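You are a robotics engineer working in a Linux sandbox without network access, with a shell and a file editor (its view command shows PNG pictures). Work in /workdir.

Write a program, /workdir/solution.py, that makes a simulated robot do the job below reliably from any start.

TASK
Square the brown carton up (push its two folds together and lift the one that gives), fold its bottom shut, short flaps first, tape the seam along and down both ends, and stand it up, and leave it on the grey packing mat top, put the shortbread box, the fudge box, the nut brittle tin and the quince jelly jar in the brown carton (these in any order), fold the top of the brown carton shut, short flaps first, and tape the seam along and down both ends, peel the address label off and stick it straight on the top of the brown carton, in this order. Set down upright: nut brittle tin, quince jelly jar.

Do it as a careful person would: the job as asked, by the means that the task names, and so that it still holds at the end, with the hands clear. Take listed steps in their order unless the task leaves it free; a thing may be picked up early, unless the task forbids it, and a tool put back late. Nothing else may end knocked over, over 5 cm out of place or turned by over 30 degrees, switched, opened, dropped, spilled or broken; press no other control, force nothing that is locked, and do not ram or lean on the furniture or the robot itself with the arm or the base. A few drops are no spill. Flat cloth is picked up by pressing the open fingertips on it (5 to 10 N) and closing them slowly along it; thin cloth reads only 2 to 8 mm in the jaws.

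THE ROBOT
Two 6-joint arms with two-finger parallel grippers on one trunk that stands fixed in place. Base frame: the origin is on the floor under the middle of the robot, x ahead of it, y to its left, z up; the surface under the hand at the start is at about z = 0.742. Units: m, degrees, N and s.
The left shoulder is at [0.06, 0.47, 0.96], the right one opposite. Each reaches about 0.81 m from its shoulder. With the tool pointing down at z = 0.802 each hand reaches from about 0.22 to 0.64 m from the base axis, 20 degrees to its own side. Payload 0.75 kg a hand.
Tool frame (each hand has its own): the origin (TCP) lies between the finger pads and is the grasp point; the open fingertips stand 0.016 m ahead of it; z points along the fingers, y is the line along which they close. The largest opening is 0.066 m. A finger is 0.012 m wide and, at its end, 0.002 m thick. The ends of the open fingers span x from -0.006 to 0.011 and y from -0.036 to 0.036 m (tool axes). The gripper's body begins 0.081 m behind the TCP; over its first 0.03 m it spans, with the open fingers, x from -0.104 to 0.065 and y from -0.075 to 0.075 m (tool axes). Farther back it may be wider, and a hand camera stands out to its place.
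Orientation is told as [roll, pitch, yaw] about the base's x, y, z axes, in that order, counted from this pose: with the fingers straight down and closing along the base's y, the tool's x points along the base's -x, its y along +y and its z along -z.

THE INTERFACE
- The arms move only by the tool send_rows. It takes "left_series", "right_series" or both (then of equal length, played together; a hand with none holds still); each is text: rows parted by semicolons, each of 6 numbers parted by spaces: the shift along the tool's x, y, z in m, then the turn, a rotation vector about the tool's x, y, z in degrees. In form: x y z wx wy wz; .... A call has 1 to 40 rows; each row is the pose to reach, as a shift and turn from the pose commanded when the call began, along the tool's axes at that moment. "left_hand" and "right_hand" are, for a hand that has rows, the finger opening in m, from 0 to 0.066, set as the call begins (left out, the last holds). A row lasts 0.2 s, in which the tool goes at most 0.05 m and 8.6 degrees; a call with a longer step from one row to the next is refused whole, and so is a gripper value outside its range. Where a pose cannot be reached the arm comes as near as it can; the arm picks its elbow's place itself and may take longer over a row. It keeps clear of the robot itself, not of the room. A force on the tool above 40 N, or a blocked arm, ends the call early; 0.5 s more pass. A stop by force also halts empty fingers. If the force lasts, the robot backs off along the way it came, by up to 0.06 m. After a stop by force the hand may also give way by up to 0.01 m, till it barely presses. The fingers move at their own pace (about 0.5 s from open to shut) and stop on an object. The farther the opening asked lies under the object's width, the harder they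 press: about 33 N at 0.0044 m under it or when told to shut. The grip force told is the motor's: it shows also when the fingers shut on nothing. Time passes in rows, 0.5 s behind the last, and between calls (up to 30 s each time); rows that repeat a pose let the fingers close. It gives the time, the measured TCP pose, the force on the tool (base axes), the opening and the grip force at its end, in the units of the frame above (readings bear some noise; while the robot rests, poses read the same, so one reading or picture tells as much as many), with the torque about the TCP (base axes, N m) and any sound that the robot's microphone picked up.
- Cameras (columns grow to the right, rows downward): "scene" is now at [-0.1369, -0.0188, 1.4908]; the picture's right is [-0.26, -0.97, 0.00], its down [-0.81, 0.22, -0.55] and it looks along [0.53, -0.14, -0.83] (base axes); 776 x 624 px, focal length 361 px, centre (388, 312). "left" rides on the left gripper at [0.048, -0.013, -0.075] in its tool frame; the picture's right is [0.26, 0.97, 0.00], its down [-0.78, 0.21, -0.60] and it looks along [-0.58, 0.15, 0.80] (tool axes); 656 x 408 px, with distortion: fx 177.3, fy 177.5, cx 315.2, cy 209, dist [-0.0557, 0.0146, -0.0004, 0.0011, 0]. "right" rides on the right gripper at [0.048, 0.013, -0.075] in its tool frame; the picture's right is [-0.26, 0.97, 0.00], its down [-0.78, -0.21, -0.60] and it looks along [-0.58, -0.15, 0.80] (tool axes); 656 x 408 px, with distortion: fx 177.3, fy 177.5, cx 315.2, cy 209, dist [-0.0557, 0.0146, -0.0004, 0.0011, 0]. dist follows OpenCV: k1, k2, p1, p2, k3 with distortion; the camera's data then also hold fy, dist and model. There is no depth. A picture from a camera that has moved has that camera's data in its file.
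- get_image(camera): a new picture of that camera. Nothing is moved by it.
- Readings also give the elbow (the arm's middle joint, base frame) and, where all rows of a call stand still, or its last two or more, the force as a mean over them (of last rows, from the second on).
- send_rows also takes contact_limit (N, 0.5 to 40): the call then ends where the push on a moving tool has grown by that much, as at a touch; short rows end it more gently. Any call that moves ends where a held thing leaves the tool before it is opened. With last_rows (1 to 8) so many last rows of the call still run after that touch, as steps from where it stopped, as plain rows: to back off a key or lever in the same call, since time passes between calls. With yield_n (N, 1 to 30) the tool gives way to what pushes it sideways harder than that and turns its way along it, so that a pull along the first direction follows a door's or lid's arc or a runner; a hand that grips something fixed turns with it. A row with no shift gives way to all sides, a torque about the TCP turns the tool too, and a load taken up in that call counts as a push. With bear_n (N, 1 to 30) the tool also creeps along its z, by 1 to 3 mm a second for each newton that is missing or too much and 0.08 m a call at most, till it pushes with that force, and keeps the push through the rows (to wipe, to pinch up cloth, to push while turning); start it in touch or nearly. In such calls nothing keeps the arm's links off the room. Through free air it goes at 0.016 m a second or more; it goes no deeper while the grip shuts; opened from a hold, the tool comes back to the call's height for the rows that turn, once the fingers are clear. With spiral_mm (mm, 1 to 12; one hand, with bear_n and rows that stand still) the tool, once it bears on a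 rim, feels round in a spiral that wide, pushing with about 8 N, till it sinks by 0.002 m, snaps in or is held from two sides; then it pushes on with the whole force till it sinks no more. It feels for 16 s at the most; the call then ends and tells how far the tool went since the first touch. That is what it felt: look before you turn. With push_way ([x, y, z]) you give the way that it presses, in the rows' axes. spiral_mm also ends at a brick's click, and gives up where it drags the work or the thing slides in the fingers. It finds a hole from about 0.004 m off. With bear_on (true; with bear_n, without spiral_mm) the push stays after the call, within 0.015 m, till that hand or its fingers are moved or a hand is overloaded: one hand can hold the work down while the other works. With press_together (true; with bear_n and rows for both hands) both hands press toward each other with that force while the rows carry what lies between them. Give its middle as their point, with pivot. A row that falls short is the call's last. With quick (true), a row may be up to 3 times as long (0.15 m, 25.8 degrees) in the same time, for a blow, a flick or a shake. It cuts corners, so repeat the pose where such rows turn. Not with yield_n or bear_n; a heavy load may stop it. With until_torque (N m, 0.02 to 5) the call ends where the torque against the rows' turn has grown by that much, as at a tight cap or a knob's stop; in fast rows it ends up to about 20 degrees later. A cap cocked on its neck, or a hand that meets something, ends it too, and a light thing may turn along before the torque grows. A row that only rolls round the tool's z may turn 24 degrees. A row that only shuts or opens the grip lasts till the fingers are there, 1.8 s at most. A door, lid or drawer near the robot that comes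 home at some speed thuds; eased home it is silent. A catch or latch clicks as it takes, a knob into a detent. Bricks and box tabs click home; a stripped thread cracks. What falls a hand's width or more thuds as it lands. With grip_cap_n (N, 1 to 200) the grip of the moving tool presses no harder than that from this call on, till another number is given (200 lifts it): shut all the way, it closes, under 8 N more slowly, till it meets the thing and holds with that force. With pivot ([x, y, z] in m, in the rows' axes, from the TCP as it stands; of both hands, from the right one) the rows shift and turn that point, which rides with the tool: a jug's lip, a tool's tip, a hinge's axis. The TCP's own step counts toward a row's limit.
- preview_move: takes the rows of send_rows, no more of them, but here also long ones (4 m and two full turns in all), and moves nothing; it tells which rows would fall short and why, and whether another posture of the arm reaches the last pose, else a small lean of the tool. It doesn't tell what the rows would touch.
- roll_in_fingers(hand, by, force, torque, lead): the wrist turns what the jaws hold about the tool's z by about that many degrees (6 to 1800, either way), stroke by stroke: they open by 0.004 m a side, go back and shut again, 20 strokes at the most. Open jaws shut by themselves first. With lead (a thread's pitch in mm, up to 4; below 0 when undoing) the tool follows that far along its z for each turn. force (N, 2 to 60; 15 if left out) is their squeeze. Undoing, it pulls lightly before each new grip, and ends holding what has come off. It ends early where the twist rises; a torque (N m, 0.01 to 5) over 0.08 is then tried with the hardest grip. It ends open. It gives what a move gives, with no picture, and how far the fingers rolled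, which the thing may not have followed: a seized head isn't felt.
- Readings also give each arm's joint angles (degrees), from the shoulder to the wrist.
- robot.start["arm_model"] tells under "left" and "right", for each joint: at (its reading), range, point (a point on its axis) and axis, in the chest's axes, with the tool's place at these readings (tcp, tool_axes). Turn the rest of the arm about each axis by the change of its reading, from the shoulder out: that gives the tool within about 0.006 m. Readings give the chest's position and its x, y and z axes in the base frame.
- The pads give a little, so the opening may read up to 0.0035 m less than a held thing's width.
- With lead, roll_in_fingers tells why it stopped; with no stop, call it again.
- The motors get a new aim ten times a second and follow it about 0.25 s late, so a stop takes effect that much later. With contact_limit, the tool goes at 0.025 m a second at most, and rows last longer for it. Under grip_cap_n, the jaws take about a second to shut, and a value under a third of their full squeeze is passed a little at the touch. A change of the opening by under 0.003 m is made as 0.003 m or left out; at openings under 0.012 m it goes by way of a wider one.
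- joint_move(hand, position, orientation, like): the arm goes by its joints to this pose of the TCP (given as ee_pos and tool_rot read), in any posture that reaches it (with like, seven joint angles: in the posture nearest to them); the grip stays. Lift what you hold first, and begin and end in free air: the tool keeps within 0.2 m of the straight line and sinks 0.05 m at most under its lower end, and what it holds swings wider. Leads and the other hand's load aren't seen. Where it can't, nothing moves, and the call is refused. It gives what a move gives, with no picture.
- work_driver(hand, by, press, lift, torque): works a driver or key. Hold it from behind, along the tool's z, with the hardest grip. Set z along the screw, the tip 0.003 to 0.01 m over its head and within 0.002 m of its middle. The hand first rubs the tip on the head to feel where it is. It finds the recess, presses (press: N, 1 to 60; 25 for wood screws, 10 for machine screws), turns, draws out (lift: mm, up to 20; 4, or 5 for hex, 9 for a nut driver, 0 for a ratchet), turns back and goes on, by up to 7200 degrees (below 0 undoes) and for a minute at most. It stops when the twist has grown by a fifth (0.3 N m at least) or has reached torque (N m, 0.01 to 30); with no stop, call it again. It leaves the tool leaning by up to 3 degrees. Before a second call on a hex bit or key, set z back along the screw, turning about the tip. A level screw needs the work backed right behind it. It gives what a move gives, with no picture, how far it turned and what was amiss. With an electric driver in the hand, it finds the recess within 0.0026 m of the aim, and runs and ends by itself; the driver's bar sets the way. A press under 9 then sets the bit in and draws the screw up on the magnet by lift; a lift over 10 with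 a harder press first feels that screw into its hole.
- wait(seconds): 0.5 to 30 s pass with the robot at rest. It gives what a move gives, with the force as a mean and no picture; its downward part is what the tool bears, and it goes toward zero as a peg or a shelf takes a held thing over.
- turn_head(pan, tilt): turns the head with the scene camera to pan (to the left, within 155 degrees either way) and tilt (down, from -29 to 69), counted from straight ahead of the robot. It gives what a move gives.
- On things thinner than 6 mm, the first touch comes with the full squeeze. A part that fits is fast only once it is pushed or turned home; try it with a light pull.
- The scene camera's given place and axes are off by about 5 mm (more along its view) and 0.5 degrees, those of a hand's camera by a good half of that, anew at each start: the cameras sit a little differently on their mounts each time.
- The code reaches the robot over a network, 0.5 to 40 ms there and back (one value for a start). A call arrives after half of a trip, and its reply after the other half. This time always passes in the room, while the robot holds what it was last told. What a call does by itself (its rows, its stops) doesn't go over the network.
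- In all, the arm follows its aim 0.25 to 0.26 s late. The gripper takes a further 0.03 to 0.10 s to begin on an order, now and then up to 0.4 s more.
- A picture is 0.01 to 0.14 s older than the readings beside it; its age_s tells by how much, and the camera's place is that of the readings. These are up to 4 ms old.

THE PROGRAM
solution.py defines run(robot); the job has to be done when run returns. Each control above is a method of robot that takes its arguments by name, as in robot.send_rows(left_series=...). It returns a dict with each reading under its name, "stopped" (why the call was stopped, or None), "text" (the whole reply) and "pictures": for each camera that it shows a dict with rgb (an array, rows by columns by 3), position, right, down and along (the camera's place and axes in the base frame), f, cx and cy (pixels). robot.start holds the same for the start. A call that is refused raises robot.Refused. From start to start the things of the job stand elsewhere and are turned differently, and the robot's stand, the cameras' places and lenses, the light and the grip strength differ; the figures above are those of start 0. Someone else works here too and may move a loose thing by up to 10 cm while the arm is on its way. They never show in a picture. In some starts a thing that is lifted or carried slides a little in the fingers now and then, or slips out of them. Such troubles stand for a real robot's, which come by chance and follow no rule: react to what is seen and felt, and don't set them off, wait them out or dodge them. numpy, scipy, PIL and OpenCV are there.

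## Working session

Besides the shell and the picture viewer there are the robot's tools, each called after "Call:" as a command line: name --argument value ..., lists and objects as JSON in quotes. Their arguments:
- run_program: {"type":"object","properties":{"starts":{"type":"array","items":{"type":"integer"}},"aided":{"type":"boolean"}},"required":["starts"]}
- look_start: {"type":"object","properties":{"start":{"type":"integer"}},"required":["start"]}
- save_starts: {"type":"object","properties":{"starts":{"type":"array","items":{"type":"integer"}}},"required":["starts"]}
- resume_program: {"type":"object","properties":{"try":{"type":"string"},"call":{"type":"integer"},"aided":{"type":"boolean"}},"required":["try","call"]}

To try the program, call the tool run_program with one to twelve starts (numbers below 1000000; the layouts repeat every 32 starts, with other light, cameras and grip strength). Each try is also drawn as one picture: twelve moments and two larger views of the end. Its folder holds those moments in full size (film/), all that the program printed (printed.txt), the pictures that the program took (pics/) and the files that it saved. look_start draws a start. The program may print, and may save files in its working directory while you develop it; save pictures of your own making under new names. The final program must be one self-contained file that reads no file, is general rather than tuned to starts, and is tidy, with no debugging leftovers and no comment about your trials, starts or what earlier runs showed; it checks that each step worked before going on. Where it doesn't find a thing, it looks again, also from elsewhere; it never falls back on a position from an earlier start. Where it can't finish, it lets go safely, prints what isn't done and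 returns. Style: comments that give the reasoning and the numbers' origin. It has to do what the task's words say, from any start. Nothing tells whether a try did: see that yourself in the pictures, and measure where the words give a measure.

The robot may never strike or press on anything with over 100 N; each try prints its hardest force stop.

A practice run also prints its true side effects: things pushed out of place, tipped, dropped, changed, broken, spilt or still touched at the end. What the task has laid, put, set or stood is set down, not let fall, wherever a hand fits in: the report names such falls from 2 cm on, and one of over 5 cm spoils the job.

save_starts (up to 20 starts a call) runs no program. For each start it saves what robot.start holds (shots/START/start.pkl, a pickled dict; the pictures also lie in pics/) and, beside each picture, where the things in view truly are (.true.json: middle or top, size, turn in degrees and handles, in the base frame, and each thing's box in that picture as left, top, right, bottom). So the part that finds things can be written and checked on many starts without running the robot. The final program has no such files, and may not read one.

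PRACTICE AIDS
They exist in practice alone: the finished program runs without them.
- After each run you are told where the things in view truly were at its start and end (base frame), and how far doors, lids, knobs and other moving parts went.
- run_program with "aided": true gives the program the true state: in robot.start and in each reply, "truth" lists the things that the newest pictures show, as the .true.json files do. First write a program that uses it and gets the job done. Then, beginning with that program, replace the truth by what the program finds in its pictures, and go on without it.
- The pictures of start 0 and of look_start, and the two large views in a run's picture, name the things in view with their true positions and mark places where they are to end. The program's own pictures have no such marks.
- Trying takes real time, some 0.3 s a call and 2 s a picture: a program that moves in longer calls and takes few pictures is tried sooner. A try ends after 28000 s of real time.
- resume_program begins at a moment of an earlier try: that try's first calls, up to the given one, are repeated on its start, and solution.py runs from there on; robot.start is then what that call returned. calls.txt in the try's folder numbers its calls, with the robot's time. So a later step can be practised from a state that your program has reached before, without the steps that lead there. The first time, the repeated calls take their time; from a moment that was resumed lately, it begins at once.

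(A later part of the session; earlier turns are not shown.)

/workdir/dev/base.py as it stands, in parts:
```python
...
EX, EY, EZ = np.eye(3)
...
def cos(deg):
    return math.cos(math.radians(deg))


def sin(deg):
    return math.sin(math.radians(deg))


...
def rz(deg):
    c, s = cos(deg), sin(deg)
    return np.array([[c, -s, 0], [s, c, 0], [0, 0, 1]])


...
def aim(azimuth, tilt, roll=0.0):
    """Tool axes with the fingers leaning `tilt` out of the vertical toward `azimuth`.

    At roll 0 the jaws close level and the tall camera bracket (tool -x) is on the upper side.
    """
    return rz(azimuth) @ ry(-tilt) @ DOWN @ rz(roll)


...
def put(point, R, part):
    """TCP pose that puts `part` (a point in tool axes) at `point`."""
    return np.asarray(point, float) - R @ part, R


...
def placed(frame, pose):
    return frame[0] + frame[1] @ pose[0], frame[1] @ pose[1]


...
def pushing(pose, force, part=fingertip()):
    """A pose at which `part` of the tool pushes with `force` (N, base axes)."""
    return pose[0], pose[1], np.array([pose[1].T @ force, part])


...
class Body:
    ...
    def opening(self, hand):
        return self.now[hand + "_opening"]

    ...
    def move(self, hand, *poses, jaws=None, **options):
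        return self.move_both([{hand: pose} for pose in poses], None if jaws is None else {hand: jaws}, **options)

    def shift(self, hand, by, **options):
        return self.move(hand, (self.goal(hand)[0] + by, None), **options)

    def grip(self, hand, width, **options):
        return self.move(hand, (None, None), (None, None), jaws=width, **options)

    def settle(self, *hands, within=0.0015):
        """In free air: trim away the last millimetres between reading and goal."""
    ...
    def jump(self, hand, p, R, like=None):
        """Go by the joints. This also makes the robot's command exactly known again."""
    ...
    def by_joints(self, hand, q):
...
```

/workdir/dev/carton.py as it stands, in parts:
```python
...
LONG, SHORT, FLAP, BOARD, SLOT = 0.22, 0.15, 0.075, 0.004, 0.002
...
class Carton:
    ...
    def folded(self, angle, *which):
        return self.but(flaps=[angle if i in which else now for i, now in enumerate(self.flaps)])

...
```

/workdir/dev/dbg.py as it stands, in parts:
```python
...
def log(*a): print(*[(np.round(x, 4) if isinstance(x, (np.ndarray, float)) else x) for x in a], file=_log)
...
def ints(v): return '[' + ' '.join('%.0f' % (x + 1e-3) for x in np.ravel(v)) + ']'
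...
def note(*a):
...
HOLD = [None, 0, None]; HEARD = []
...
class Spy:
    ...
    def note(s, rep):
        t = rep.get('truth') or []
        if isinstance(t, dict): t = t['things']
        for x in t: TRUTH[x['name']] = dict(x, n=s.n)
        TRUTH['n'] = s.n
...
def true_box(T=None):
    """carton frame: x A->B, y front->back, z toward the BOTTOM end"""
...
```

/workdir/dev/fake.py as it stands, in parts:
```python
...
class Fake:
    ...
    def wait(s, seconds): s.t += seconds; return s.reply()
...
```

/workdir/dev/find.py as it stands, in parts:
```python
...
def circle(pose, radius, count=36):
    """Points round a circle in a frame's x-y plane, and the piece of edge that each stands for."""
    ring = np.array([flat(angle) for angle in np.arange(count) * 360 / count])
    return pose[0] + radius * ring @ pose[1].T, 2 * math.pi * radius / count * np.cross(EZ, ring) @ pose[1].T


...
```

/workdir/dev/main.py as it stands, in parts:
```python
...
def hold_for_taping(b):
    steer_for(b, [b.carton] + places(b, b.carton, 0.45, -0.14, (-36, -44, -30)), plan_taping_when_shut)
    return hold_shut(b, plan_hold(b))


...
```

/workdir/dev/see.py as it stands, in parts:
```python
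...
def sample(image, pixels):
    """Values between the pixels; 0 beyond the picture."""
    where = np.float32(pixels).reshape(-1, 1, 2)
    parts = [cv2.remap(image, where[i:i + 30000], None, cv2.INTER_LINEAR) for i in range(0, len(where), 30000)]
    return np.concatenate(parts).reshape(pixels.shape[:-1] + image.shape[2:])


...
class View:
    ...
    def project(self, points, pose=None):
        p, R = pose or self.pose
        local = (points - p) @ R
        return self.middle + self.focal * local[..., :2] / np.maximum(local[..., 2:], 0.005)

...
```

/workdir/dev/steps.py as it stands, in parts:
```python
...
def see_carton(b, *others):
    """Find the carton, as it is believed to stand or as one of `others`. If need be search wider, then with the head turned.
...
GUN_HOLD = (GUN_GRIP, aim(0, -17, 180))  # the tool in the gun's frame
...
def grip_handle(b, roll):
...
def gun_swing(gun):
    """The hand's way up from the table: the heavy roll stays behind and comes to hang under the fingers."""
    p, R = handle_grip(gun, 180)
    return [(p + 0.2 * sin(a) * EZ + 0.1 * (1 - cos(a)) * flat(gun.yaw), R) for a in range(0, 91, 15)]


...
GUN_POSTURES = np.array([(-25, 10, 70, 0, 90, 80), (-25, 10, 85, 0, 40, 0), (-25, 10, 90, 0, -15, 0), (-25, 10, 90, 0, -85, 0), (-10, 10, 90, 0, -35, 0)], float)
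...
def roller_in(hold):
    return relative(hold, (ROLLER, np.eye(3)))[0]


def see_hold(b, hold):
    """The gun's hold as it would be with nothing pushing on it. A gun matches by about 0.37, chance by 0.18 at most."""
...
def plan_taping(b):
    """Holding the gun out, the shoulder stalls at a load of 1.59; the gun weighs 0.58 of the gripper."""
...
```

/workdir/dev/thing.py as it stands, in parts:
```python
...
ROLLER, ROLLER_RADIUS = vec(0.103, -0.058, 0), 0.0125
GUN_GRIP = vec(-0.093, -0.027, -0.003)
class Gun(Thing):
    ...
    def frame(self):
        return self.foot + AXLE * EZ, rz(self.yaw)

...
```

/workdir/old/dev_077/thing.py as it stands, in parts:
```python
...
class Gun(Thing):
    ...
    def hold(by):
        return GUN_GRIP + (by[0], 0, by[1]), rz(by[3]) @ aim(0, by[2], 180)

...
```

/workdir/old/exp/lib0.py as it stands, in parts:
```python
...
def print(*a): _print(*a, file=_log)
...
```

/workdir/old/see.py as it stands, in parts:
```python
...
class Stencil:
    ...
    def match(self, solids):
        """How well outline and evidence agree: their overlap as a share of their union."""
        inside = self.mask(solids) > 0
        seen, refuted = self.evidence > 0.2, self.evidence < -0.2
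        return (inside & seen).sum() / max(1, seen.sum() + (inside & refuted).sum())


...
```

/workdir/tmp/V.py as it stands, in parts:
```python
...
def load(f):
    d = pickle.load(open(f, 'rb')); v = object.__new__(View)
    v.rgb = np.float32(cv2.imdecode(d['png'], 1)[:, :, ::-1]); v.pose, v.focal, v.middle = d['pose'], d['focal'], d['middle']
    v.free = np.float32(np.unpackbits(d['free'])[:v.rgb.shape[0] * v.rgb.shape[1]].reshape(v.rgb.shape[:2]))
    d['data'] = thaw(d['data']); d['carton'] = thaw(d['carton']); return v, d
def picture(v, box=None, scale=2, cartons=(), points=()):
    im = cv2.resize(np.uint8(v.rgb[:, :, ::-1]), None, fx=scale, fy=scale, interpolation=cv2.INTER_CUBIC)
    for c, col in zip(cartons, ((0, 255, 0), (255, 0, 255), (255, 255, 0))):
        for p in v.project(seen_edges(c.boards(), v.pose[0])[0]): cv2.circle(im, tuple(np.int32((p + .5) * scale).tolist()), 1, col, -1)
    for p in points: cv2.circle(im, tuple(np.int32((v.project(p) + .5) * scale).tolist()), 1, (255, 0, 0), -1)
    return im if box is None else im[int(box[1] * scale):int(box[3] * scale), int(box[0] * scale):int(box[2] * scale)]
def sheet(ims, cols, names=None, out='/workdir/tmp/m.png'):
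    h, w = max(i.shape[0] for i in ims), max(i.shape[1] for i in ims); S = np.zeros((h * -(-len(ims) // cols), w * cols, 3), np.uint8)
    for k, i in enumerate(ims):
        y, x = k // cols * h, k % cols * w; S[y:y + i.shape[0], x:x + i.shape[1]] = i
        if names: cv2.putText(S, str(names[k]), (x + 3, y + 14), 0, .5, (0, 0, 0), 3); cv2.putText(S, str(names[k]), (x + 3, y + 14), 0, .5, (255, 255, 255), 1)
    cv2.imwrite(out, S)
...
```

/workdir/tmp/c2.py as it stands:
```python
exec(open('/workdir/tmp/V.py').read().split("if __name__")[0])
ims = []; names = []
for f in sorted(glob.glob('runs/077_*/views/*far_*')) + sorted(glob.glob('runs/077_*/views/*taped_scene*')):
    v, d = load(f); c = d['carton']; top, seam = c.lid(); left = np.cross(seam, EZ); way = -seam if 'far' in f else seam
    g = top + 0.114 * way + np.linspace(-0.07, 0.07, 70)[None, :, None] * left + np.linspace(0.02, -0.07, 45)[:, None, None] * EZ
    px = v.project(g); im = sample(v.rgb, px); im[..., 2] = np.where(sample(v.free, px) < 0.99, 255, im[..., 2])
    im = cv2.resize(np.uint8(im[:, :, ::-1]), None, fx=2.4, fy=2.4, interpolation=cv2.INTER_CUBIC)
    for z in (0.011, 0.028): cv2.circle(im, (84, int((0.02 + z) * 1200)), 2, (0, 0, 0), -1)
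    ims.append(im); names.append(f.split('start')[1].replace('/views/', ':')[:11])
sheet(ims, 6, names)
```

```bash
cd /workdir; ./lg 16 'tape_the_seam' 14; ./lg 26 'tape_the_seam' 42 170
```

```text
== runs/079_start16
r tape_the_seam room 22 [12] [6 29 81 -55 -58 69] 
#250 recheck tape gun [540 -468 20] score .22 err[-1 -0 0]
#252 recheck tape gun [541 -468 20] score .15 err[-0 -0 0]
#254 grip c[448 -138 868] yaw-35 zt0 sk87 f[91 101 91 101 -1 0 2 0] | l e[-1 1 5] F[2 -1 18] w66 r e[-0 -1 -1] F[-0 -1 6] w22
#268 st [-166 50 105 0 0] [-166 88 64 105 -23] [-175 118 82 105 -33] m.19 F[11 2 -6] 
#272 st [-138 -50 118 0 0] [-144 -12 -53 116 3] [-157 123 -21 117 -30] m.09 F[-6 0 -1] 
#274 st [-126 -50 118 4 1] [-103 2 -45 120 -1] [-120 127 -19 120 -30] m.14 F[9 2 -10] 
#276 st [-126 -50 118 8 2] [-90 127 -10 122 -29] [-92 132 -8 123 -30] m.32 F[9 1 -9] 
#278 st [-126 -35 118 8 2] [-74 75 10 125 -19] [-73 79 9 125 -20] m.26 F[-7 1 -4] 
#280 st [-126 -20 118 8 2] [-62 24 19 124 -7] [-63 26 14 124 -7] m.26 F[-12 -1 -6] 
TAPE the tape gun has caught on the carton
STUCK 282 shut and tape the bottom the tape gun has caught on the carton
#288 gun down c[442 -150 868] yaw-41 zt0 sk90 f[91 101 91 101 -1 0 1 0] | l e[0 -0 -0] F[-1 1 17] w66 r e[0 -1 0] F[-0 -1 6] w22
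#296 SEE c[443 -145 867] yaw-40 zt0 sk91 f[56 90 83 90 0 0 0 0] shown .30 err[2 -1 -1 0 1] f[3 -11 30 -11]
== runs/079_start26
r tape_the_seam room 22 [12] [9 26 86 -49 -54 62] 
#267 recheck tape gun [508 -402 29] score .22 err[-2 -1 0]
#269 recheck tape gun [508 -403 29] score .14 err[-2 -1 0]
#271 grip c[451 -108 868] yaw-38 zt0 sk87 f[91 104 91 104 -0 0 2 0] | l e[-1 1 1] F[0 0 17] w66 r e[0 -1 0] F[-0 -0 7] w22
#283 st [-166 50 105 0 0] [-168 -4 52 105 1] [-170 -2 47 105 -0] m.31 F[3 1 -8] 
#286 st [-138 -50 118 0 0] [-140 -0 -50 117 1] [-139 4 -53 118 -0] m.32 F[-8 -1 -3] 
#288 st [-126 -50 118 4 1] [-129 1 -50 117 0] [-128 2 -53 117 -1] m.32 F[12 -1 -6] 
#290 st [-126 -50 118 8 2] [-122 6 -44 114 -1] [-122 9 -48 114 -2] m.31 F[10 -2 -8] rip
#292 st [-126 -35 118 8 2] [-121 5 -30 113 -1] [-121 8 -34 113 -2] m.32 F[6 -1 -9] rip
#294 st [-126 -20 118 8 2] [-122 3 -16 112 -1] [-122 4 -18 113 -3] m.31 F[7 -1 -9] rip
#296 st [-126 -5 118 8 2] [-119 3 4 113 -2] [-118 4 2 114 -3] m.31 F[7 -3 -6] rip
#298 st [-130 4 116 0 0] [-136 -10 0 115 0] [-135 -6 -2 115 -1] m.31 F[-8 -0 -5] 
#300 st [-120 19 105 0 0] [-126 -4 14 103 1] [-126 -1 11 104 -0] m.32 F[10 3 -5] 
#302 st [-106 19 62 0 0] [-105 -3 16 63 1] [-108 1 14 63 -0] m.34 F[6 4 -6] 
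#304 st [-106 13 62 1 -6] [-111 -5 9 62 1] [-113 -1 6 62 0] m.34 F[2 -1 1] 
#306 st [-106 13 62 1 -10] [-116 -7 4 62 2] [-119 -4 1 61 1] m.36 F[4 -4 0] 
#308 st [-81 13 62 1 -10] [-117 -9 -2 58 3] [-121 -8 -5 57 2] m.35 F[12 0 -6] 
#310 st [-55 13 62 1 -10] [-110 -10 4 53 4] [-115 -9 3 52 3] m.37 F[9 -1 -7] 
#312 st [-30 13 62 1 -10] [-73 -10 14 53 5] [-76 -7 11 52 4] m.36 F[6 -2 -4] 
#316 st [0 13 57 1 -10] [-20 -0 12 51 3] [-24 0 10 50 3] m.37 F[2 -2 3] 
#318 st [30 13 52 1 -10] [13 -1 12 46 3] [9 2 10 45 3] m.37 F[-0 -5 2] 
#320 st [60 13 47 1 -10] [43 -1 12 41 3] [40 -0 10 40 3] m.34 F[1 -6 2] 
#322 st [85 13 43 1 -10] [66 -3 11 36 4] [61 0 10 35 3] m.36 F[3 -6 1] 
#324 st [108 13 40 1 -10] [80 -4 11 33 4] [75 -2 11 31 4] m.36 F[3 -9 2] 
#326 pressed c[312 19 868] yaw-35 zt0 sk87 f[91 104 91 104 0 0 2 0] | l e[-0 13 -39] F[-3 1 2] w0 r e[17 -11 -8] F[5 -6 2] w24
#328 st [114 17 30 0 0] [112 6 15 31 2] [109 8 14 30 1] m.35 F[-0 -6 -3] 
#330 st [135 17 12 0 0] [137 4 13 14 1] [133 7 14 13 -0] m.35 F[0 -6 -2] 
#332 st [133 -4 12 0 0] [132 5 13 10 0] [129 7 14 9 -0] m.35 F[1 1 3] rip
#334 st [127 -4 12 -4 0] [107 1 13 9 1] [104 4 13 8 1] m.34 F[-1 7 -4] 
#336 st [127 -4 12 -9 -1] [84 -6 12 9 2] [80 -4 13 8 1] m.35 F[0 7 -4] 
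#338 st [127 -14 12 -9 -1] [81 -3 9 9 1] [78 -1 9 8 1] m.35 F[0 -8 6] 
TAPE the tape gun has caught on the carton
STUCK 340 shut and tape the bottom the tape gun has caught on the carton
heard snap
#346 gun down c[312 35 868] yaw-30 zt0 sk87 f[90 104 90 104 -1 0 2 0] | l e[0 0 -2] F[-1 1 1] w0 r e[0 -1 0] F[1 -0 6] w22
#354 SEE c[411 -12 867] yaw-24 zt0 sk96 f[97 90 97 94 0 0 0 0] shown .09 err[103 -48 -1 4 9] f[7 -14 6 -10]
#355 SEE c[352 15 867] yaw-27 zt0 sk83 f[89 90 90 88 0 0 0 0] shown .13 err[44 -22 -1 1 -4] f[-1 -14 -0 -16]
#358 SEE c[345 21 867] yaw-25 zt0 sk86 f[83 98 90 88 0 0 0 0] shown .11 err[37 -15 -1 3 -1] f[-8 -6 -0 -16]
STUCK 358 shut and tape the bottom the carton is not to be made out
#360 SEE c[417 -22 867] yaw-29 zt0 sk86 f[84 90 90 88 0 0 0 0] shown .05 err[109 -58 -1 -1 -1] f[-6 -14 -0 -16]
#361 SEE c[343 22 867] yaw-24 zt0 sk86 f[81 90 91 89 0 0 0 0] shown .09 err[35 -15 -1 3 -1] f[-9 -14 0 -15]
#364 SEE c[346 21 867] yaw-25 zt0 sk86 f[94 88 90 88 0 0 0 0] shown .10 err[38 -15 -1 3 -1] f[3 -15 0 -16]
```

```bash
cd /workdir; python3 - <<'E'
import glob,re
for f in sorted(glob.glob('runs/079_start*/log.txt'))+sorted(glob.glob('runs/077_start*/log.txt')):
    cur=None; out=[]
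    for l in open(f):
        m=re.match(r'#(\d+) st \[(.*?)\] \[(.*?)\]',l)
        if not m: continue
        st=list(map(int,m[2].split())); g=list(map(int,m[3].split()))
        if st[0]==-166: cur=[]; out.append((m[1],cur))
        cur.append((st,g,'rip' in l))
    for n,c in out:
        far=[x for x in c if x[0][0]==-126 and x[0][3]==8]
        lid=[x for x in c if x[0][0] in(-106,-81)]
        print(f[5:16].replace('_start',':').strip('/l'),n,'far',' '.join('%d,%d,%d%s'%(g[0],g[2],g[3],'*'*r) for s,g,r in far),'| lid',' '.join('%d,%d%s'%(g[0],g[2],'*'*r) for s,g,r in lid))
E
```

```text
079:14 242 far -125,-53,112 -124,-42,111* -123,-28,111* -123,-11,111* | lid -99,15 -100,14* -100,14 -79,14*
079:14 631 far -127,-59,110 -128,-46,109* -127,-34,108* -127,-19,108 | lid -95,14 -98,13* -98,14 -78,13*
079:16 268 far -90,-10,122 -74,10,125 -62,19,124 | lid 
079:16 331 far -70,-36,123 -70,-22,124 -64,-2,125 -43,33,135 | lid -96,4 -97,2 -48,-25 -42,-23
079:16 421 far -125,-47,114 -124,-37,113* -124,-24,113* -123,-7,112* | lid -102,15* -105,14 -104,14 -85,15*
079:19 248 far -127,-58,111 -126,-43,111 -126,-31,110 -126,-12,111 | lid -103,15 -104,15* -104,16 -95,15
079:19 359 far -125,-57,111 -124,-42,110* -124,-27,110 -124,-11,110 | lid -101,16 -103,15* -102,15 -83,15
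079:19 734 far -129,-60,109* -129,-48,108 -129,-35,107 -128,-17,107 | lid -100,15 -101,15* -100,15 -81,14*
079:19 853 far -128,-60,108* -128,-48,108 -127,-32,108 -128,-17,107 | lid -101,14 -102,14* -101,14 -90,14*
079:19 965 far -128,-61,109* -128,-46,108 -128,-34,106* -128,-19,107 | lid -99,15 -102,15* -102,15 -84,14*
079:2 241 far -124,-54,112 -124,-42,111* -124,-28,111* -124,-12,111 | lid -102,13 -104,13* -103,13 -79,13*
079:26 283 far -122,-44,114* -121,-30,113* -122,-16,112* -119,4,113* | lid -105,16 -111,9 -116,4 -117,-2
079:3 246 far -129,-61,109 -128,-46,108 -128,-32,108 -127,-15,108 | lid -103,17 -104,15* -103,15 -79,15*
079:3 355 far -125,-57,110 -125,-42,109 -125,-28,108 -125,-13,110 | lid -103,16 -103,16* -103,15 -83,15*
079:3 463 far -127,-57,110 -126,-44,108 -126,-30,108 -126,-13,109 | lid -99,16 -101,15* -101,15 -82,15*
079:3 854 far -129,-60,109* -130,-46,108 -129,-33,106 -130,-17,106 | lid -102,17 -102,14* -102,14 -80,14*
079:3 974 far -129,-61,108* -128,-47,108 -129,-34,106 -129,-19,106 | lid -103,15 -102,15* -102,15 -89,14*
079:3 1091 far -129,-64,107* -129,-50,107 -129,-36,106 -129,-20,106 | lid -103,15 -106,15* -105,15 -90,14*
077:0 260 far -129,-53,112 -129,-42,111* -127,-24,112* -128,-10,111* | lid -110,13 -114,11* -116,11 -116,12
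077:1 252 far -128,-51,113* -129,-40,111 -128,-27,111* -127,-7,112* | lid -98,14 -99,13* -97,13 -77,13*
077:1 638 far -132,-56,111* -131,-46,109* -133,-32,108* -133,-19,108* | lid -99,14 -99,13* -99,13 -75,13*
077:10 228 far -129,-54,111 -129,-40,111* -128,-24,111 -128,-10,111 | lid -104,14 -104,14* -101,14 -77,14*
077:10 623 far -133,-55,109* -134,-46,108* -134,-32,108* -134,-18,107* | lid -103,16 -101,14* -102,14 -75,14*
077:18 236 far  | lid 
077:24 264 far -129,-56,111 -127,-42,111* -128,-25,110* -128,-11,110 | lid -100,15 -100,14* -101,13 -77,14*
077:24 611 far -129,-57,111* -129,-45,109* -130,-31,109 -132,-19,107* | lid -102,13 -101,12* -102,13 -79,12*
077:24 741 far -128,-57,111* -128,-43,110* -131,-29,109 -131,-16,108* | lid -102,14 -102,12* -102,12 -78,13*
077:24 864 far -129,-57,110* -131,-45,109* -131,-33,108* -136,-20,106* | lid -100,13 -99,13* -99,13 -76,13*
077:29 302 far -124,-51,113 -125,-39,113* -126,-24,112* -125,-7,113 | lid -100,15 -101,13* -102,13 -78,14*
077:29 669 far -112,-49,116* -128,-43,109* -126,-26,111* -129,-15,110 | lid -107,20 -107,22* -106,22 -92,22
077:5 238 far -128,-53,112 -128,-42,110* -128,-26,110 -128,-12,111 | lid -105,14 -108,11 -109,11 -108,12
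077:5 360 far -127,-51,112 -127,-39,111 -127,-24,111* -127,-7,111 | lid -102,16 -109,13 -110,11 -107,11
077:5 470 far -126,-53,112 -126,-41,112* -124,-24,112* -123,-8,112 | lid -105,15 -108,14* -115,9 -113,9
077:5 865 far -131,-57,110* -133,-46,108* -133,-31,108* -134,-16,108* | lid -102,14 -101,11 -100,11 -77,11*
077:8 260 far  | lid 
```

```bash
cd /workdir; ls runs/079_start16/views | grep hold | head -12 | tr '\n' ' '; cat > tmp/c8.py <<'E'
exec(open('/workdir/tmp/V.py').read().split("if __name__")[0])
fs=sorted(glob.glob('runs/079_start16/views/*hold*'))
sel=[fs[0],fs[1],fs[2]]+[f for f in fs if 300<int(f.split('/')[-1][:4])<335][:2]+[f for f in fs if 380<int(f.split('/')[-1][:4])][:1]
ims=[picture(load(f)[0],None,0.7) for f in sel]
sheet(ims,3,[f.split('/')[-1] for f in sel])
E
python3 tmp/c8.py
```

```text
0262_hold.pkl 0268_hold.pkl 0272_hold.pkl 0274_hold.pkl 0276_hold.pkl 0278_hold.pkl 0280_hold.pkl 0327_hold.pkl 0331_hold.pkl 0335_hold.pkl 0337_hold.pkl 0339_hold.pkl 
```

View /workdir/tmp/m.png

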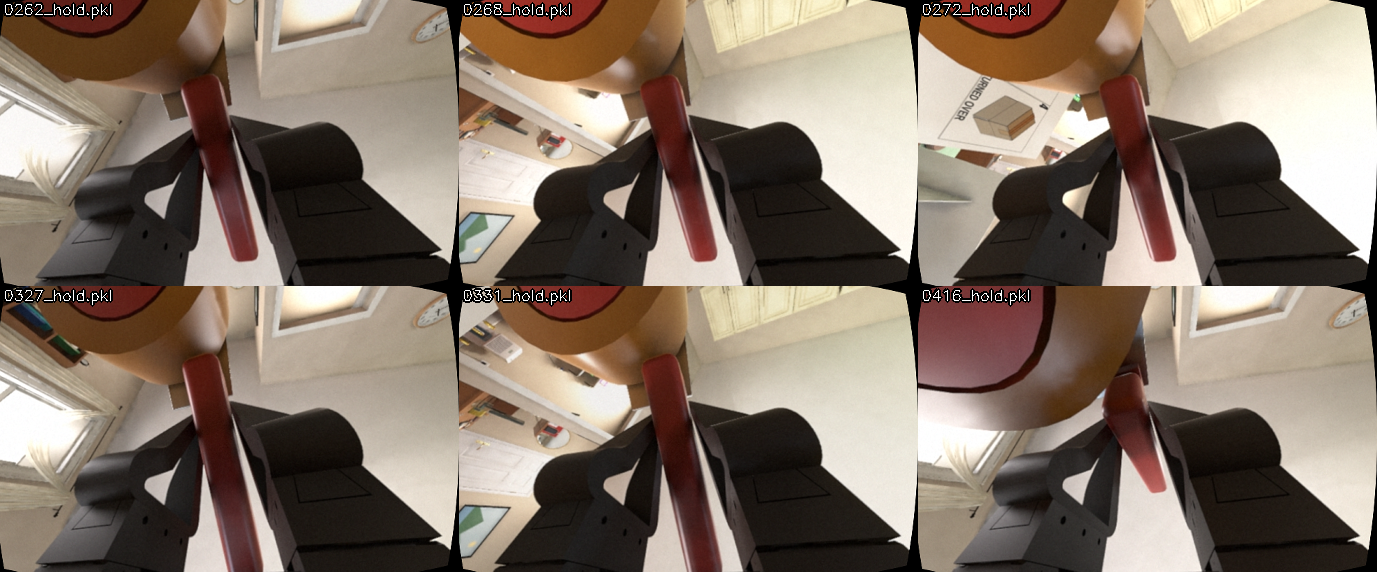

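```bash
cd /workdir; diff <(sed -n '/^def tape_stations/,/^def tape_spots/p' old/dev_077/steps.py | head -90) <(sed -n '/^def tape_stations/,/^def tape_spots/p' dev/steps.py | head -75) | grep '^<' | cut -c1-200 | head -50; python3 tmp/c2.py; python3 - <<'E'
import pickle,glob
for s in (0,1,2,3,5,10,14,16,19,24,26,29):
    d=pickle.load(open('/workdir/shots/%d/start.pkl'%s,'rb'))
    if s==0: print(d.keys()); print(d['text'][:200] if 'text' in d else '')
E
head -c 600 runs/079_start3/calls.txt; ls runs/079_start3 | grep -v mark_
```

```text
<     takes from about 6 N on. The rakes keep the roll, the blade and the hand off the carton.
<             [(edge, r + 0.004, last_rake, 0, 0), (wall + 0.008, r + 0.004, last_rake, 0, 0), (wall + 0.006, -0.006, last_rake, 0, 0),
<              (wall, -0.006, last_rake, -4, 0), (wall, -0.008, last_rake, -8, 0)] + [(wall, z, last_rake, -8, -2) for z in (-0.02, -0.035, -0.05)],
<             [(wall + 0.01, -0.05, last_rake + 6, 0, 0), (edge + 0.05, 0, 45, 0, 0), (edge + 0.06, 0.07, 45, 0, 0)])
<     return pushing(placed((p + give * across, R), hold), force, relative(hold, (ROLLER, np.eye(3)))[0])
<     """The gun's hold as it would be with nothing pushing on it."""
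<     view.pose = relative(b.pose("right"), view.pose)
<     if match < 0.5:
<         raise Stuck("the tape gun is not in the hand as it should be")
<     return p, R @ rz(heading(R[0]))
<     return {"right": b.choose("right", tape_the_seam, product((36, 29, 22)), [b.carton], enough=4)}
<     gun, hold, last = take_gun(b), GUN_HOLD, None
<         # The gun shifts in the fingers with every push, so the hand's camera keeps track of it.
<         nonlocal hold, last
<             b.move("right", gun_at(carton, hold, *last), step=0.006 if any(last[3:]) else 0.012, swing=4)
<             if np.linalg.norm(b.lag("right")) > 0.04:
<                 raise Stuck("the tape gun has caught on the carton")
< 
<     def tear_off():
<         b.shift("right", 0.12 * np.cross(EZ, seam))
< 
<     try:
<         hold = see_hold(b, hold)
<         b.jump("right", *gun_at(carton, hold, *parts[0][0])[:2], like=plan.posture)
<         roll(parts[0], in_the_air=True)
<         roll(parts[1] + parts[2])
<         b.move("left", helping[0], step=0.01)
<         b.move("left", helping[1])
<         roll(parts[3])
<         # The light carton would slide from the push on its near wall.
<         b.move("left", *helping[2:4], jaws=0.0)
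<         b.move("left", *helping[4:], step=0.005); show(b, 'pressed')
<         roll(parts[4])
<         b.move("right", *[gun_at(carton, hold, *station) for station in parts[5]])
<         tear_off(); show(b, 'torn')
<         b.move("left", helping[3], helping[2])
<     except Stuck as trouble:
<         log('TAPE', trouble)
<         if b.opening("right") > 0.015:
<             if last:
<                 b.move("right", gun_at(carton, GUN_HOLD, 1.25 * last[0], 0.09, np.clip(last[2], 45, 105), 0, 0), step=0.02)
<                 tear_off()
<             lay_gun(b, gun)
<         raise
<     lay_gun(b, gun)
dict_keys(['stopped', 'text', 'time_s', 'left_ee_pos', 'left_tool_rot', 'left_wrist_force', 'left_torque', 'left_opening', 'left_finger_force', 'left_joint angles', 'left_elbow', 'right_ee_pos', 'right_tool_rot', 'right_wrist_force', 'right_torque', 'right_opening', 'right_finger_force', 'right_joint angles', 'right_elbow', 'chest position', 'chest axes', 'head pan, tilt', 'pictures', 'arm_model'])
time_s: 0.0
left_ee_pos: [0.2709, 0.1019, 1.0635]
left_tool_rot: [0.8, 0.4, -0.2]
left_wrist_force: [-0.2, 1.6, 0.2]
left_torque: [0.02, -0.01, 0.0]
left_opening: 0.0659
left_finger_force: 0.0
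left_jo
1 1.1 s turn_head
2 2.6 s joint_move
3 4.6 s joint_move
4 4.6 s get_image
5 6.9 s joint_move
6 7.9 s wait
7 8.0 s get_image
8 10.0 s joint_move
9 11.0 s wait
10 11.0 s get_image
11 13.1 s joint_move
12 14.1 s wait
13 14.1 s get_image
14 16.7 s joint_move
15 17.7 s wait
16 17.7 s get_image
17 19.7 s joint_move
18 20.7 s wait
19 20.7 s get_image
20 23.5 s joint_move
21 24.5 s wait
22 24.5 s get_image
23 29.9 s joint_move
24 30.9 s wait
25 30.9 s get_image
26 34.5 s joint_move
27 35.5 s wait
28 35.5 s get_image
29 39.3 s joint_move
30 41.1 s joint_move
31 42.1 s wait
32 42.1 s get_image
33 44.6 scalls.txt
film
film.png
log.txt
pics
printed.txt
solution.py
views
```

View /workdir/tmp/m.png

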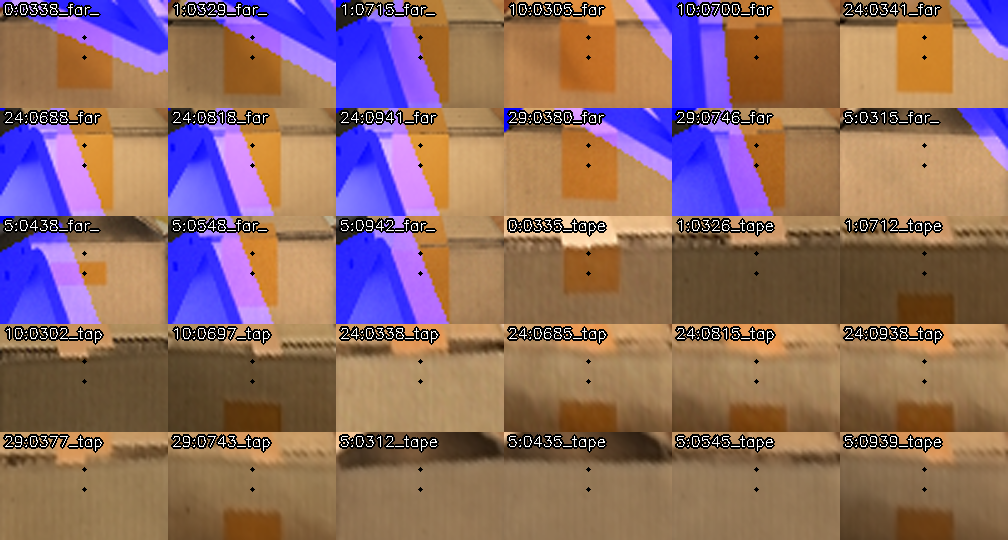

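```bash
cd /workdir; cat > tmp/c8.py <<'E'
exec(open('/workdir/tmp/V.py').read().split("if __name__")[0])
fs=sorted(glob.glob('runs/079_start14/views/*recheck_tap*'))
v,d=load(fs[0]); g=d['data'][0]; p,R=g.frame()
ims=[]
for f in fs[:3:2]:
    v,d=load(f); g=d['data'][0]; p,R=g.frame()
    for z in (0.025,):
        G=p+(np.linspace(-0.2,0.16,720)[None,:,None]*EX+np.linspace(0.07,-0.11,360)[:,None,None]*EY+z*EZ)@R.T
        im=np.uint8(sample(v.rgb,v.project(G))[:,:,::-1]).copy()
        cv2.circle(im,(int((ROLLER[0]+0.2)*2000),int((0.07-ROLLER[1])*2000)),25,(0,255,0),1)
        ims.append(im)
sheet(ims,2)
E
python3 tmp/c8.py; grep -E '=== MARK|--- sub' runs/079_start3/log.txt | head -14 | cut -c1-80;  ./lg 3 'holding' 8
```

```text
=== MARK 1 make room call 57 t 79 real 193
=== MARK 2 square the carton up call 58 t 80 real 194
--- sub 2  call 66 t 93 real 224
--- sub 2  call 116 t 165 real 379
=== MARK 3 stand it bottom up call 117 t 166 real 380
--- sub 3  call 128 t 187 real 421
=== MARK 4 fold the bottom's short flaps call 129 t 188 real 423
--- sub 4  call 141 t 214 real 481
=== MARK 5 shut and tape the bottom call 142 t 215 real 483
--- sub 5  call 167 t 250 real 559
--- sub 5  call 184 t 276 real 627
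--- sub 5  call 199 t 302 real 693
--- sub 5  call 219 t 338 real 765
=== MARK 6 stand it on its bottom call 544 t 750 real 2004
== runs/079_start3
#225 holding c[455 -110 868] yaw-38 zt0 sk87 f[91 99 88 100 -0 0 2 0] | l e[-0 3 2] F[2 -3 15] w66
#226 SEE c[454 -109 867] yaw-37 zt0 sk86 f[89 90 90 88 0 0 0 0] shown .27 err[0 -1 -1 1 -1] f[-1 -9 2 -12]
r tape_the_seam room 22 [12] [9 27 84 -49 -54 63] 
#229 recheck tape gun [512 -400 29] score .26 err[-1 -0 0]
#231 recheck tape gun [512 -400 29] score .19 err[-1 -1 0]
#233 grip c[455 -110 868] yaw-38 zt0 sk87 f[91 99 89 100 -0 0 2 0] | l e[-0 3 1] F[1 -1 16] w66 r e[-0 -0 -0] F[1 -0 5] w22
#246 st [-166 50 105 0 0] [-167 -4 52 105 1] [-165 -5 51 106 1] m.37 F[9 2 -5] 
#249 st [-138 -50 118 0 0] [-140 0 -52 117 1] [-137 0 -53 118 1] m.35 F[-7 -2 -2] 
```

View /workdir/tmp/m.png

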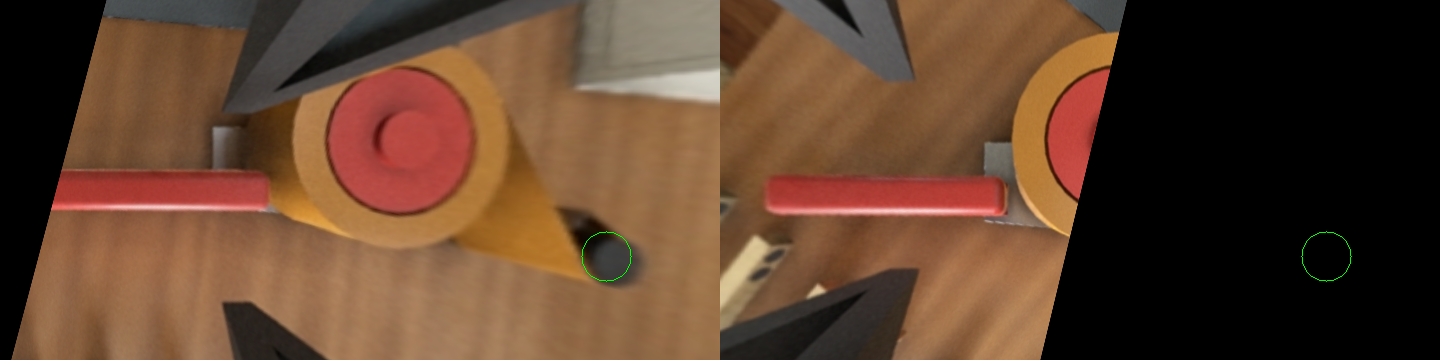

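```bash
cd /workdir; cat > dev/x4.py <<'E'


def gun_at2(carton, hold, s, z, rake, along, up, rock):
    top, seam = carton.lid()
    force = along * seam + up * EZ
    x, y = -seam * cos(rake) - EZ * sin(rake), EZ * cos(rake) - seam * sin(rake)
    gun = put(top + s * seam + z * EZ + 0.0003 * force, np.column_stack([x, y, np.cross(x, y)]), ROLLER)
    sense = np.sign(np.cross(ROLLER - GUN_GRIP, force @ gun[1])[2])
    gun = placed(gun, put(GUN_GRIP, rz(sense * rock), GUN_GRIP))
    return pushing(placed(gun, hold), force, roller_in(hold))


def experiment(b):
    helping = hold_for_taping(b)
    b.carton = b.carton.folded(90, 0, 1, 2, 3); see_carton(b); carton = b.carton = b.carton.folded(90, 0, 1, 2, 3)
    plan = plan_taping(b)["right"]
    gun = b.holding = grip_handle(b, 180); log('finger force', b.now['right_finger_force'])
    b.move("right", *gun_swing(gun), step=0.02)
    b.shift("right", 0.08 * EZ)
    for q in GUN_POSTURES[:4]: b.by_joints("right", q)
    def hh(tag):
        h = see_hold(b, GUN_HOLD); log(tag, 'hold', ints(1000 * h[0]), ints(Rotation.from_matrix(h[1] @ aim(0, 0, 180).T).as_euler("ZYX", degrees=True)), 'm%.2f' % HOLD[1], b.now['right_finger_force'], b.opening('right')); return h
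    hh('up')
    b.grip("right", 0.0, grip_cap_n=18); b.wait(1); hh('cap18')
    b.grip("right", 0.0, grip_cap_n=200); hh('cap200')
    b.by_joints("right", GUN_POSTURES[4]); hold = hh('ready')
    wall = LONG / 2 + BOARD + ROLLER_RADIUS
    b.jump("right", *gun_at2(carton, hold, -wall - 0.04, 0.05, 105, 0, 0, 0)[:2], like=plan.posture)
    top, seam = carton.lid()
    def go(*st, step=0.012, look=False):
        nonlocal hold
        b.move("right", gun_at2(carton, hold, *st), step=step, swing=4)
        if look:
            b.wait(0.5); hold = see_hold(b, hold); note('station', b, carton, hold, st[:5])
            t = true_box(); log('     w%.1f ff%.0f carton %.1f' % (1000 * b.opening('right'), b.now['right_finger_force'], 1000 * (t.centre - c0) @ seam))
    c0 = true_box().centre
    for rake, rock, zs in ((110, 7, 1), (98, 7, 1), (110, 13, 1), (98, 13, 1), (110, 7, -1), (122, 13, 1), (110, 19, 1)):
        log('PASS', rake, rock, zs); HEARD.clear()
        z = (-0.048, -0.028, -0.008)[::zs]
        go(-wall - 0.012, z[0], rake, 0, 0, 0); b.settle("right", within=0.002)
        go(-wall, z[0], rake, 7, 2 * zs, rock, step=0.006, look=True)
        go(-wall, z[1], rake, 7, 2 * zs, rock, step=0.006, look=True)
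        go(-wall, z[2], rake, 7, 2 * zs, rock, step=0.006, look=True)
        go(-wall - 0.015, z[2], rake, 0, 0, 0)
        go(-wall - 0.03, 0.05, 105, 0, 0, 0)
        b.shift("right", 0.13 * np.cross(EZ, seam)); b.shift("right", -0.13 * np.cross(EZ, seam)); b.wait(0.5); hold = see_hold(b, hold); log('   after', *HEARD, ints(1000 * hold[0]))
    raise SystemExit
STAGES = STAGES[:5] + (("x", experiment),)
E
./mk 99 x4; MARK=/workdir/runs/079_start3/mark_5_219.pkl timeout 100 python3 dev/fake.py 3 2>&1 | tail -5; cat dev/fake.py | head -45 | cut -c1-200
```

```text
"""dry run: python3 dev/fake.py START  (ideal arms, static world, table stops the fingertips)"""
import sys, os, json, pickle, runpy, glob, traceback
sys.path.insert(0, '/workdir/dev')
from base import *
N = int(sys.argv[1]); os.environ['FAKE'] = str(N); os.makedirs('/workdir/tmp/fake/%d' % N, exist_ok=True); os.chdir('/workdir/tmp/fake/%d' % N)
S = pickle.load(open(f'/workdir/shots/{N % 32}/start.pkl', 'rb'))
things = {}
for f in glob.glob(f'/workdir/shots/{N % 32}/pics/*.true.json'):
    for t in json.load(open(f))['things']: things[t['name']] = t
m = things['grey packing mat top']['top']
things.setdefault('red tape gun', dict(name='red tape gun', centre=[m[0] + 0.019, m[1] - 0.31, 0.769], yaw=5.0, tilt=0, handles=[[m[0] - 0.073, m[1] - 0.328, 0.769]]))
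class Fake:
    class Refused(Exception): pass
    def __init__(s):
        s.start = dict(S, truth=list(things.values())); s.t = 0; s.n = 0
        s.cmd = {h: (vec(*S[h + '_ee_pos']), from_rpy(S[h + '_tool_rot'])) for h in HANDS}
        s.q = {h: np.delete(S[h + '_joint angles'], 2) for h in HANDS}; s.w = {h: 0.066 for h in HANDS}; s.way = {h: np.zeros(6) for h in HANDS}
    def reply(s):
        r = dict(S, stopped=None, text='', time_s=s.t, truth=list(things.values())); s.n += 1
        for h in HANDS:
            q = s.q[h] + joint_lag(h, s.q[h], s.way[h]); p, R = links(h, q)[2:]
            low = min((p + R @ vec(0.002, y, 0.016))[2] for y in (-s.w[h] / 2 - .002, s.w[h] / 2 + .002)); p = p + EZ * max(0, 0.743 - low)
            r.update({h + '_ee_pos': list(p), h + '_tool_rot': list(to_rpy(R)), h + '_opening': s.w[h], h + '_joint angles': list(np.insert(q, 2, 0))})
        return r
    def send_rows(s, **k):
        for h in HANDS:
            if h + '_series' in k:
                p0, R0 = s.cmd[h]; rows = k[h + '_series'].split(';'); s.w[h] = k.get(h + '_hand', s.w[h])
                for row in rows:
                    v = vec(*map(float, row.split())); s.cmd[h] = (p0 + R0 @ v[:3], R0 @ turn(v[3:])); q = solve_joints(h, *s.cmd[h], s.q[h])
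                    if np.abs(q - s.q[h]).max() > 25: print('FAST JOINT', s.n, h, s.q[h].round(), q.round())
                    s.way[h] = np.clip(s.way[h] + (q - s.q[h]) / 0.15, -1, 1); s.q[h] = q
        s.t += 0.2 * len(rows) + 0.5; return s.reply()
    def joint_move(s, hand, position, orientation, like):
        s.cmd[hand] = (vec(*position), from_rpy(orientation)); s.q[hand] = solve_joints(hand, *s.cmd[hand], np.delete(like, 2)); s.t += 2; s.way[hand] *= 0; return s.reply()
    def get_image(s, camera): return dict(S, text='', stopped=None, truth=list(things.values()))
    def turn_head(s, **k): return s.reply()
    def wait(s, seconds): s.t += seconds; return s.reply()
F = Fake()
try: runpy.run_path('/workdir/solution.py')['run'](F); print('fake', N, 'ok: calls', F.n, 'time %.0f' % F.t)
except Exception: print('fake', N, 'calls', F.n, ''.join(l for l in traceback.format_exc().splitlines(True) if 'solution.py' not in l and '^^' not in l)[-900:])
```

```bash
cd /workdir; sed -i 's/^    raise SystemExit$//' dev/x4.py; sed -i "s/b.now\['right_finger_force'\]/b.now.get('right_finger_force', 0)/g" dev/x4.py; ./mk 99 x4; MARK=/workdir/runs/079_start3/mark_5_219.pkl timeout 100 python3 dev/fake.py 3 2>&1 | tail -5; tail -5 tmp/fake/3/log.txt | cut -c1-200
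```

```text
fake 3 ok: calls 105 time 130
     w0.0 ff0 carton 0.0
#318 st [-126 -8 110 7 2] m0.00 F[-1 -0 -0] 
     w0.0 ff0 carton 0.0
   after [-93 -27 -3]
=== MARK 6  call 324 t 130 real 0
```

Call:
resume_program --try "079_start3" --call 219 --aided true

```text
start 3: the program ran to its end; ended at 504 s after 147 calls; force stops 0; side effects: parcel back bottom is still touched; parcel front bottom is still touched; parcel gun is still touched; picture: runs/080_start3/film.png
truly, at the start (base frame, m): grey packing mat top top [0.46, -0.11, 0.741], turned -90.0 degrees; shortbread box middle [0.375, 0.25, 0.76], turned -2.0 degrees; brown carton inside top [0.415, -0.035, 0.82], turned -90.0 degrees; fudge box middle [0.316, 0.156, 0.758], turned 25.0 degrees; nut brittle tin middle [0.424, 0.127, 0.771], turned -161.0 degrees; quince jelly jar middle [0.48, 0.274, 0.769], turned -54.0 degrees; address label middle [0.58, 0.2, 0.815], turned -90.0 degrees; brown carton front bottom flap middle [0.371, -0.035, 0.743], turned to 0.0 degrees (shut 90.0, open 0.0); brown carton left bottom flap middle [0.375, 0.0, 0.75], turned to 0.0 degrees (shut 90.0, open 0.0); brown carton back bottom flap middle [0.371, -0.185, 0.752], turned to 0.0 degrees (shut 90.0, open 0.0); brown carton left wall middle [0.46, 0.0, 0.75], turned to 2.0 degrees (shut 90.0, open 0.0); brown carton back wall middle [0.46, -0.185, 0.752], turned to 178.0 degrees (shut 90.0, open 0.0); label feeder middle [0.606, 0.2, 0.777], turned -90.0 degrees; brown carton left top flap middle [0.545, 0.0, 0.75], turned to 0.0 degrees (shut 90.0, open 0.0); brown carton front top flap middle [0.549, -0.035, 0.743], turned to 0.0 degrees (shut 90.0, open 0.0); brown carton back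 top flap middle [0.549, -0.185, 0.752], turned to 0.0 degrees (shut 90.0, open 0.0)
truly, at the end (base frame, m): brown carton middle [0.406, -0.167, 0.868], turned -36.0 degrees; grey packing mat top top [0.46, -0.11, 0.741], turned -90.0 degrees; shortbread box middle [0.375, 0.25, 0.76], turned -2.0 degrees; brown carton inside top [0.451, -0.105, 0.913], turned -36.0 degrees; fudge box middle [0.316, 0.156, 0.758], turned 25.0 degrees; nut brittle tin middle [0.427, 0.155, 0.771], turned -158.0 degrees; quince jelly jar middle [0.48, 0.274, 0.769], turned -54.0 degrees; address label middle [0.58, 0.2, 0.815], turned -90.0 degrees; brown carton left bottom flap middle [0.393, -0.065, 0.909], turned to 98.9 degrees (shut 90.0, open 0.0); brown carton back bottom flap middle [0.479, -0.078, 0.92], turned to 88.4 degrees (shut 90.0, open 0.0); brown carton left wall middle [0.363, -0.041, 0.868], turned to 87.4 degrees (shut 90.0, open 0.0); brown carton front bottom flap middle [0.428, -0.137, 0.918], turned to 90.5 degrees (shut 90.0, open 0.0); brown carton back wall middle [0.501, -0.047, 0.868], turned to 92.6 degrees (shut 90.0, open 0.0); red tape gun middle [0.649, -0.254, 1.086], turned 133.0 degrees; brown carton right bottom flap middle [0.514, -0.15, 0.909], turned to 99.0 degrees (shut 90.0, open 0.0); brown carton left top flap middle [0.363, -0.041, 0.783], turned to 0.0 degrees (shut 90.0, open 0.0)
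truly, parts that move: brown carton front bottom flap turns from 90 (shut) to 0 (open) degrees: 0 at the start, -2.2 to 90.5 on the way, 90.5 at the end; brown carton left bottom flap turns from 90 (shut) to 0 (open) degrees: 0 at the start, 0 to 172 on the way, 98.9 at the end; brown carton back bottom flap turns from 90 (shut) to 0 (open) degrees: 0 at the start, -10.8 to 90.5 on the way, 88.4 at the end; brown carton left wall turns from 90 (shut) to 0 (open) degrees: 2 at the start, 2 to 135 on the way, 87.4 at the end; brown carton back wall turns from 90 (shut) to 0 (open) degrees: 178 at the start, 45 to 178 on the way, 92.6 at the end; brown carton left top flap turns from 90 (shut) to 0 (open) degrees: 0 at the start, 0 to 0 on the way, 0 at the end; brown carton front top flap turns from 90 (shut) to 0 (open) degrees: 0 at the start, -0.4 to 3.4 on the way, -0.4 at the end; brown carton back top flap turns from 90 (shut) to 0 (open) degrees: 0 at the start, -0.6 to 2.2 on the way, 2.2 at the end
```

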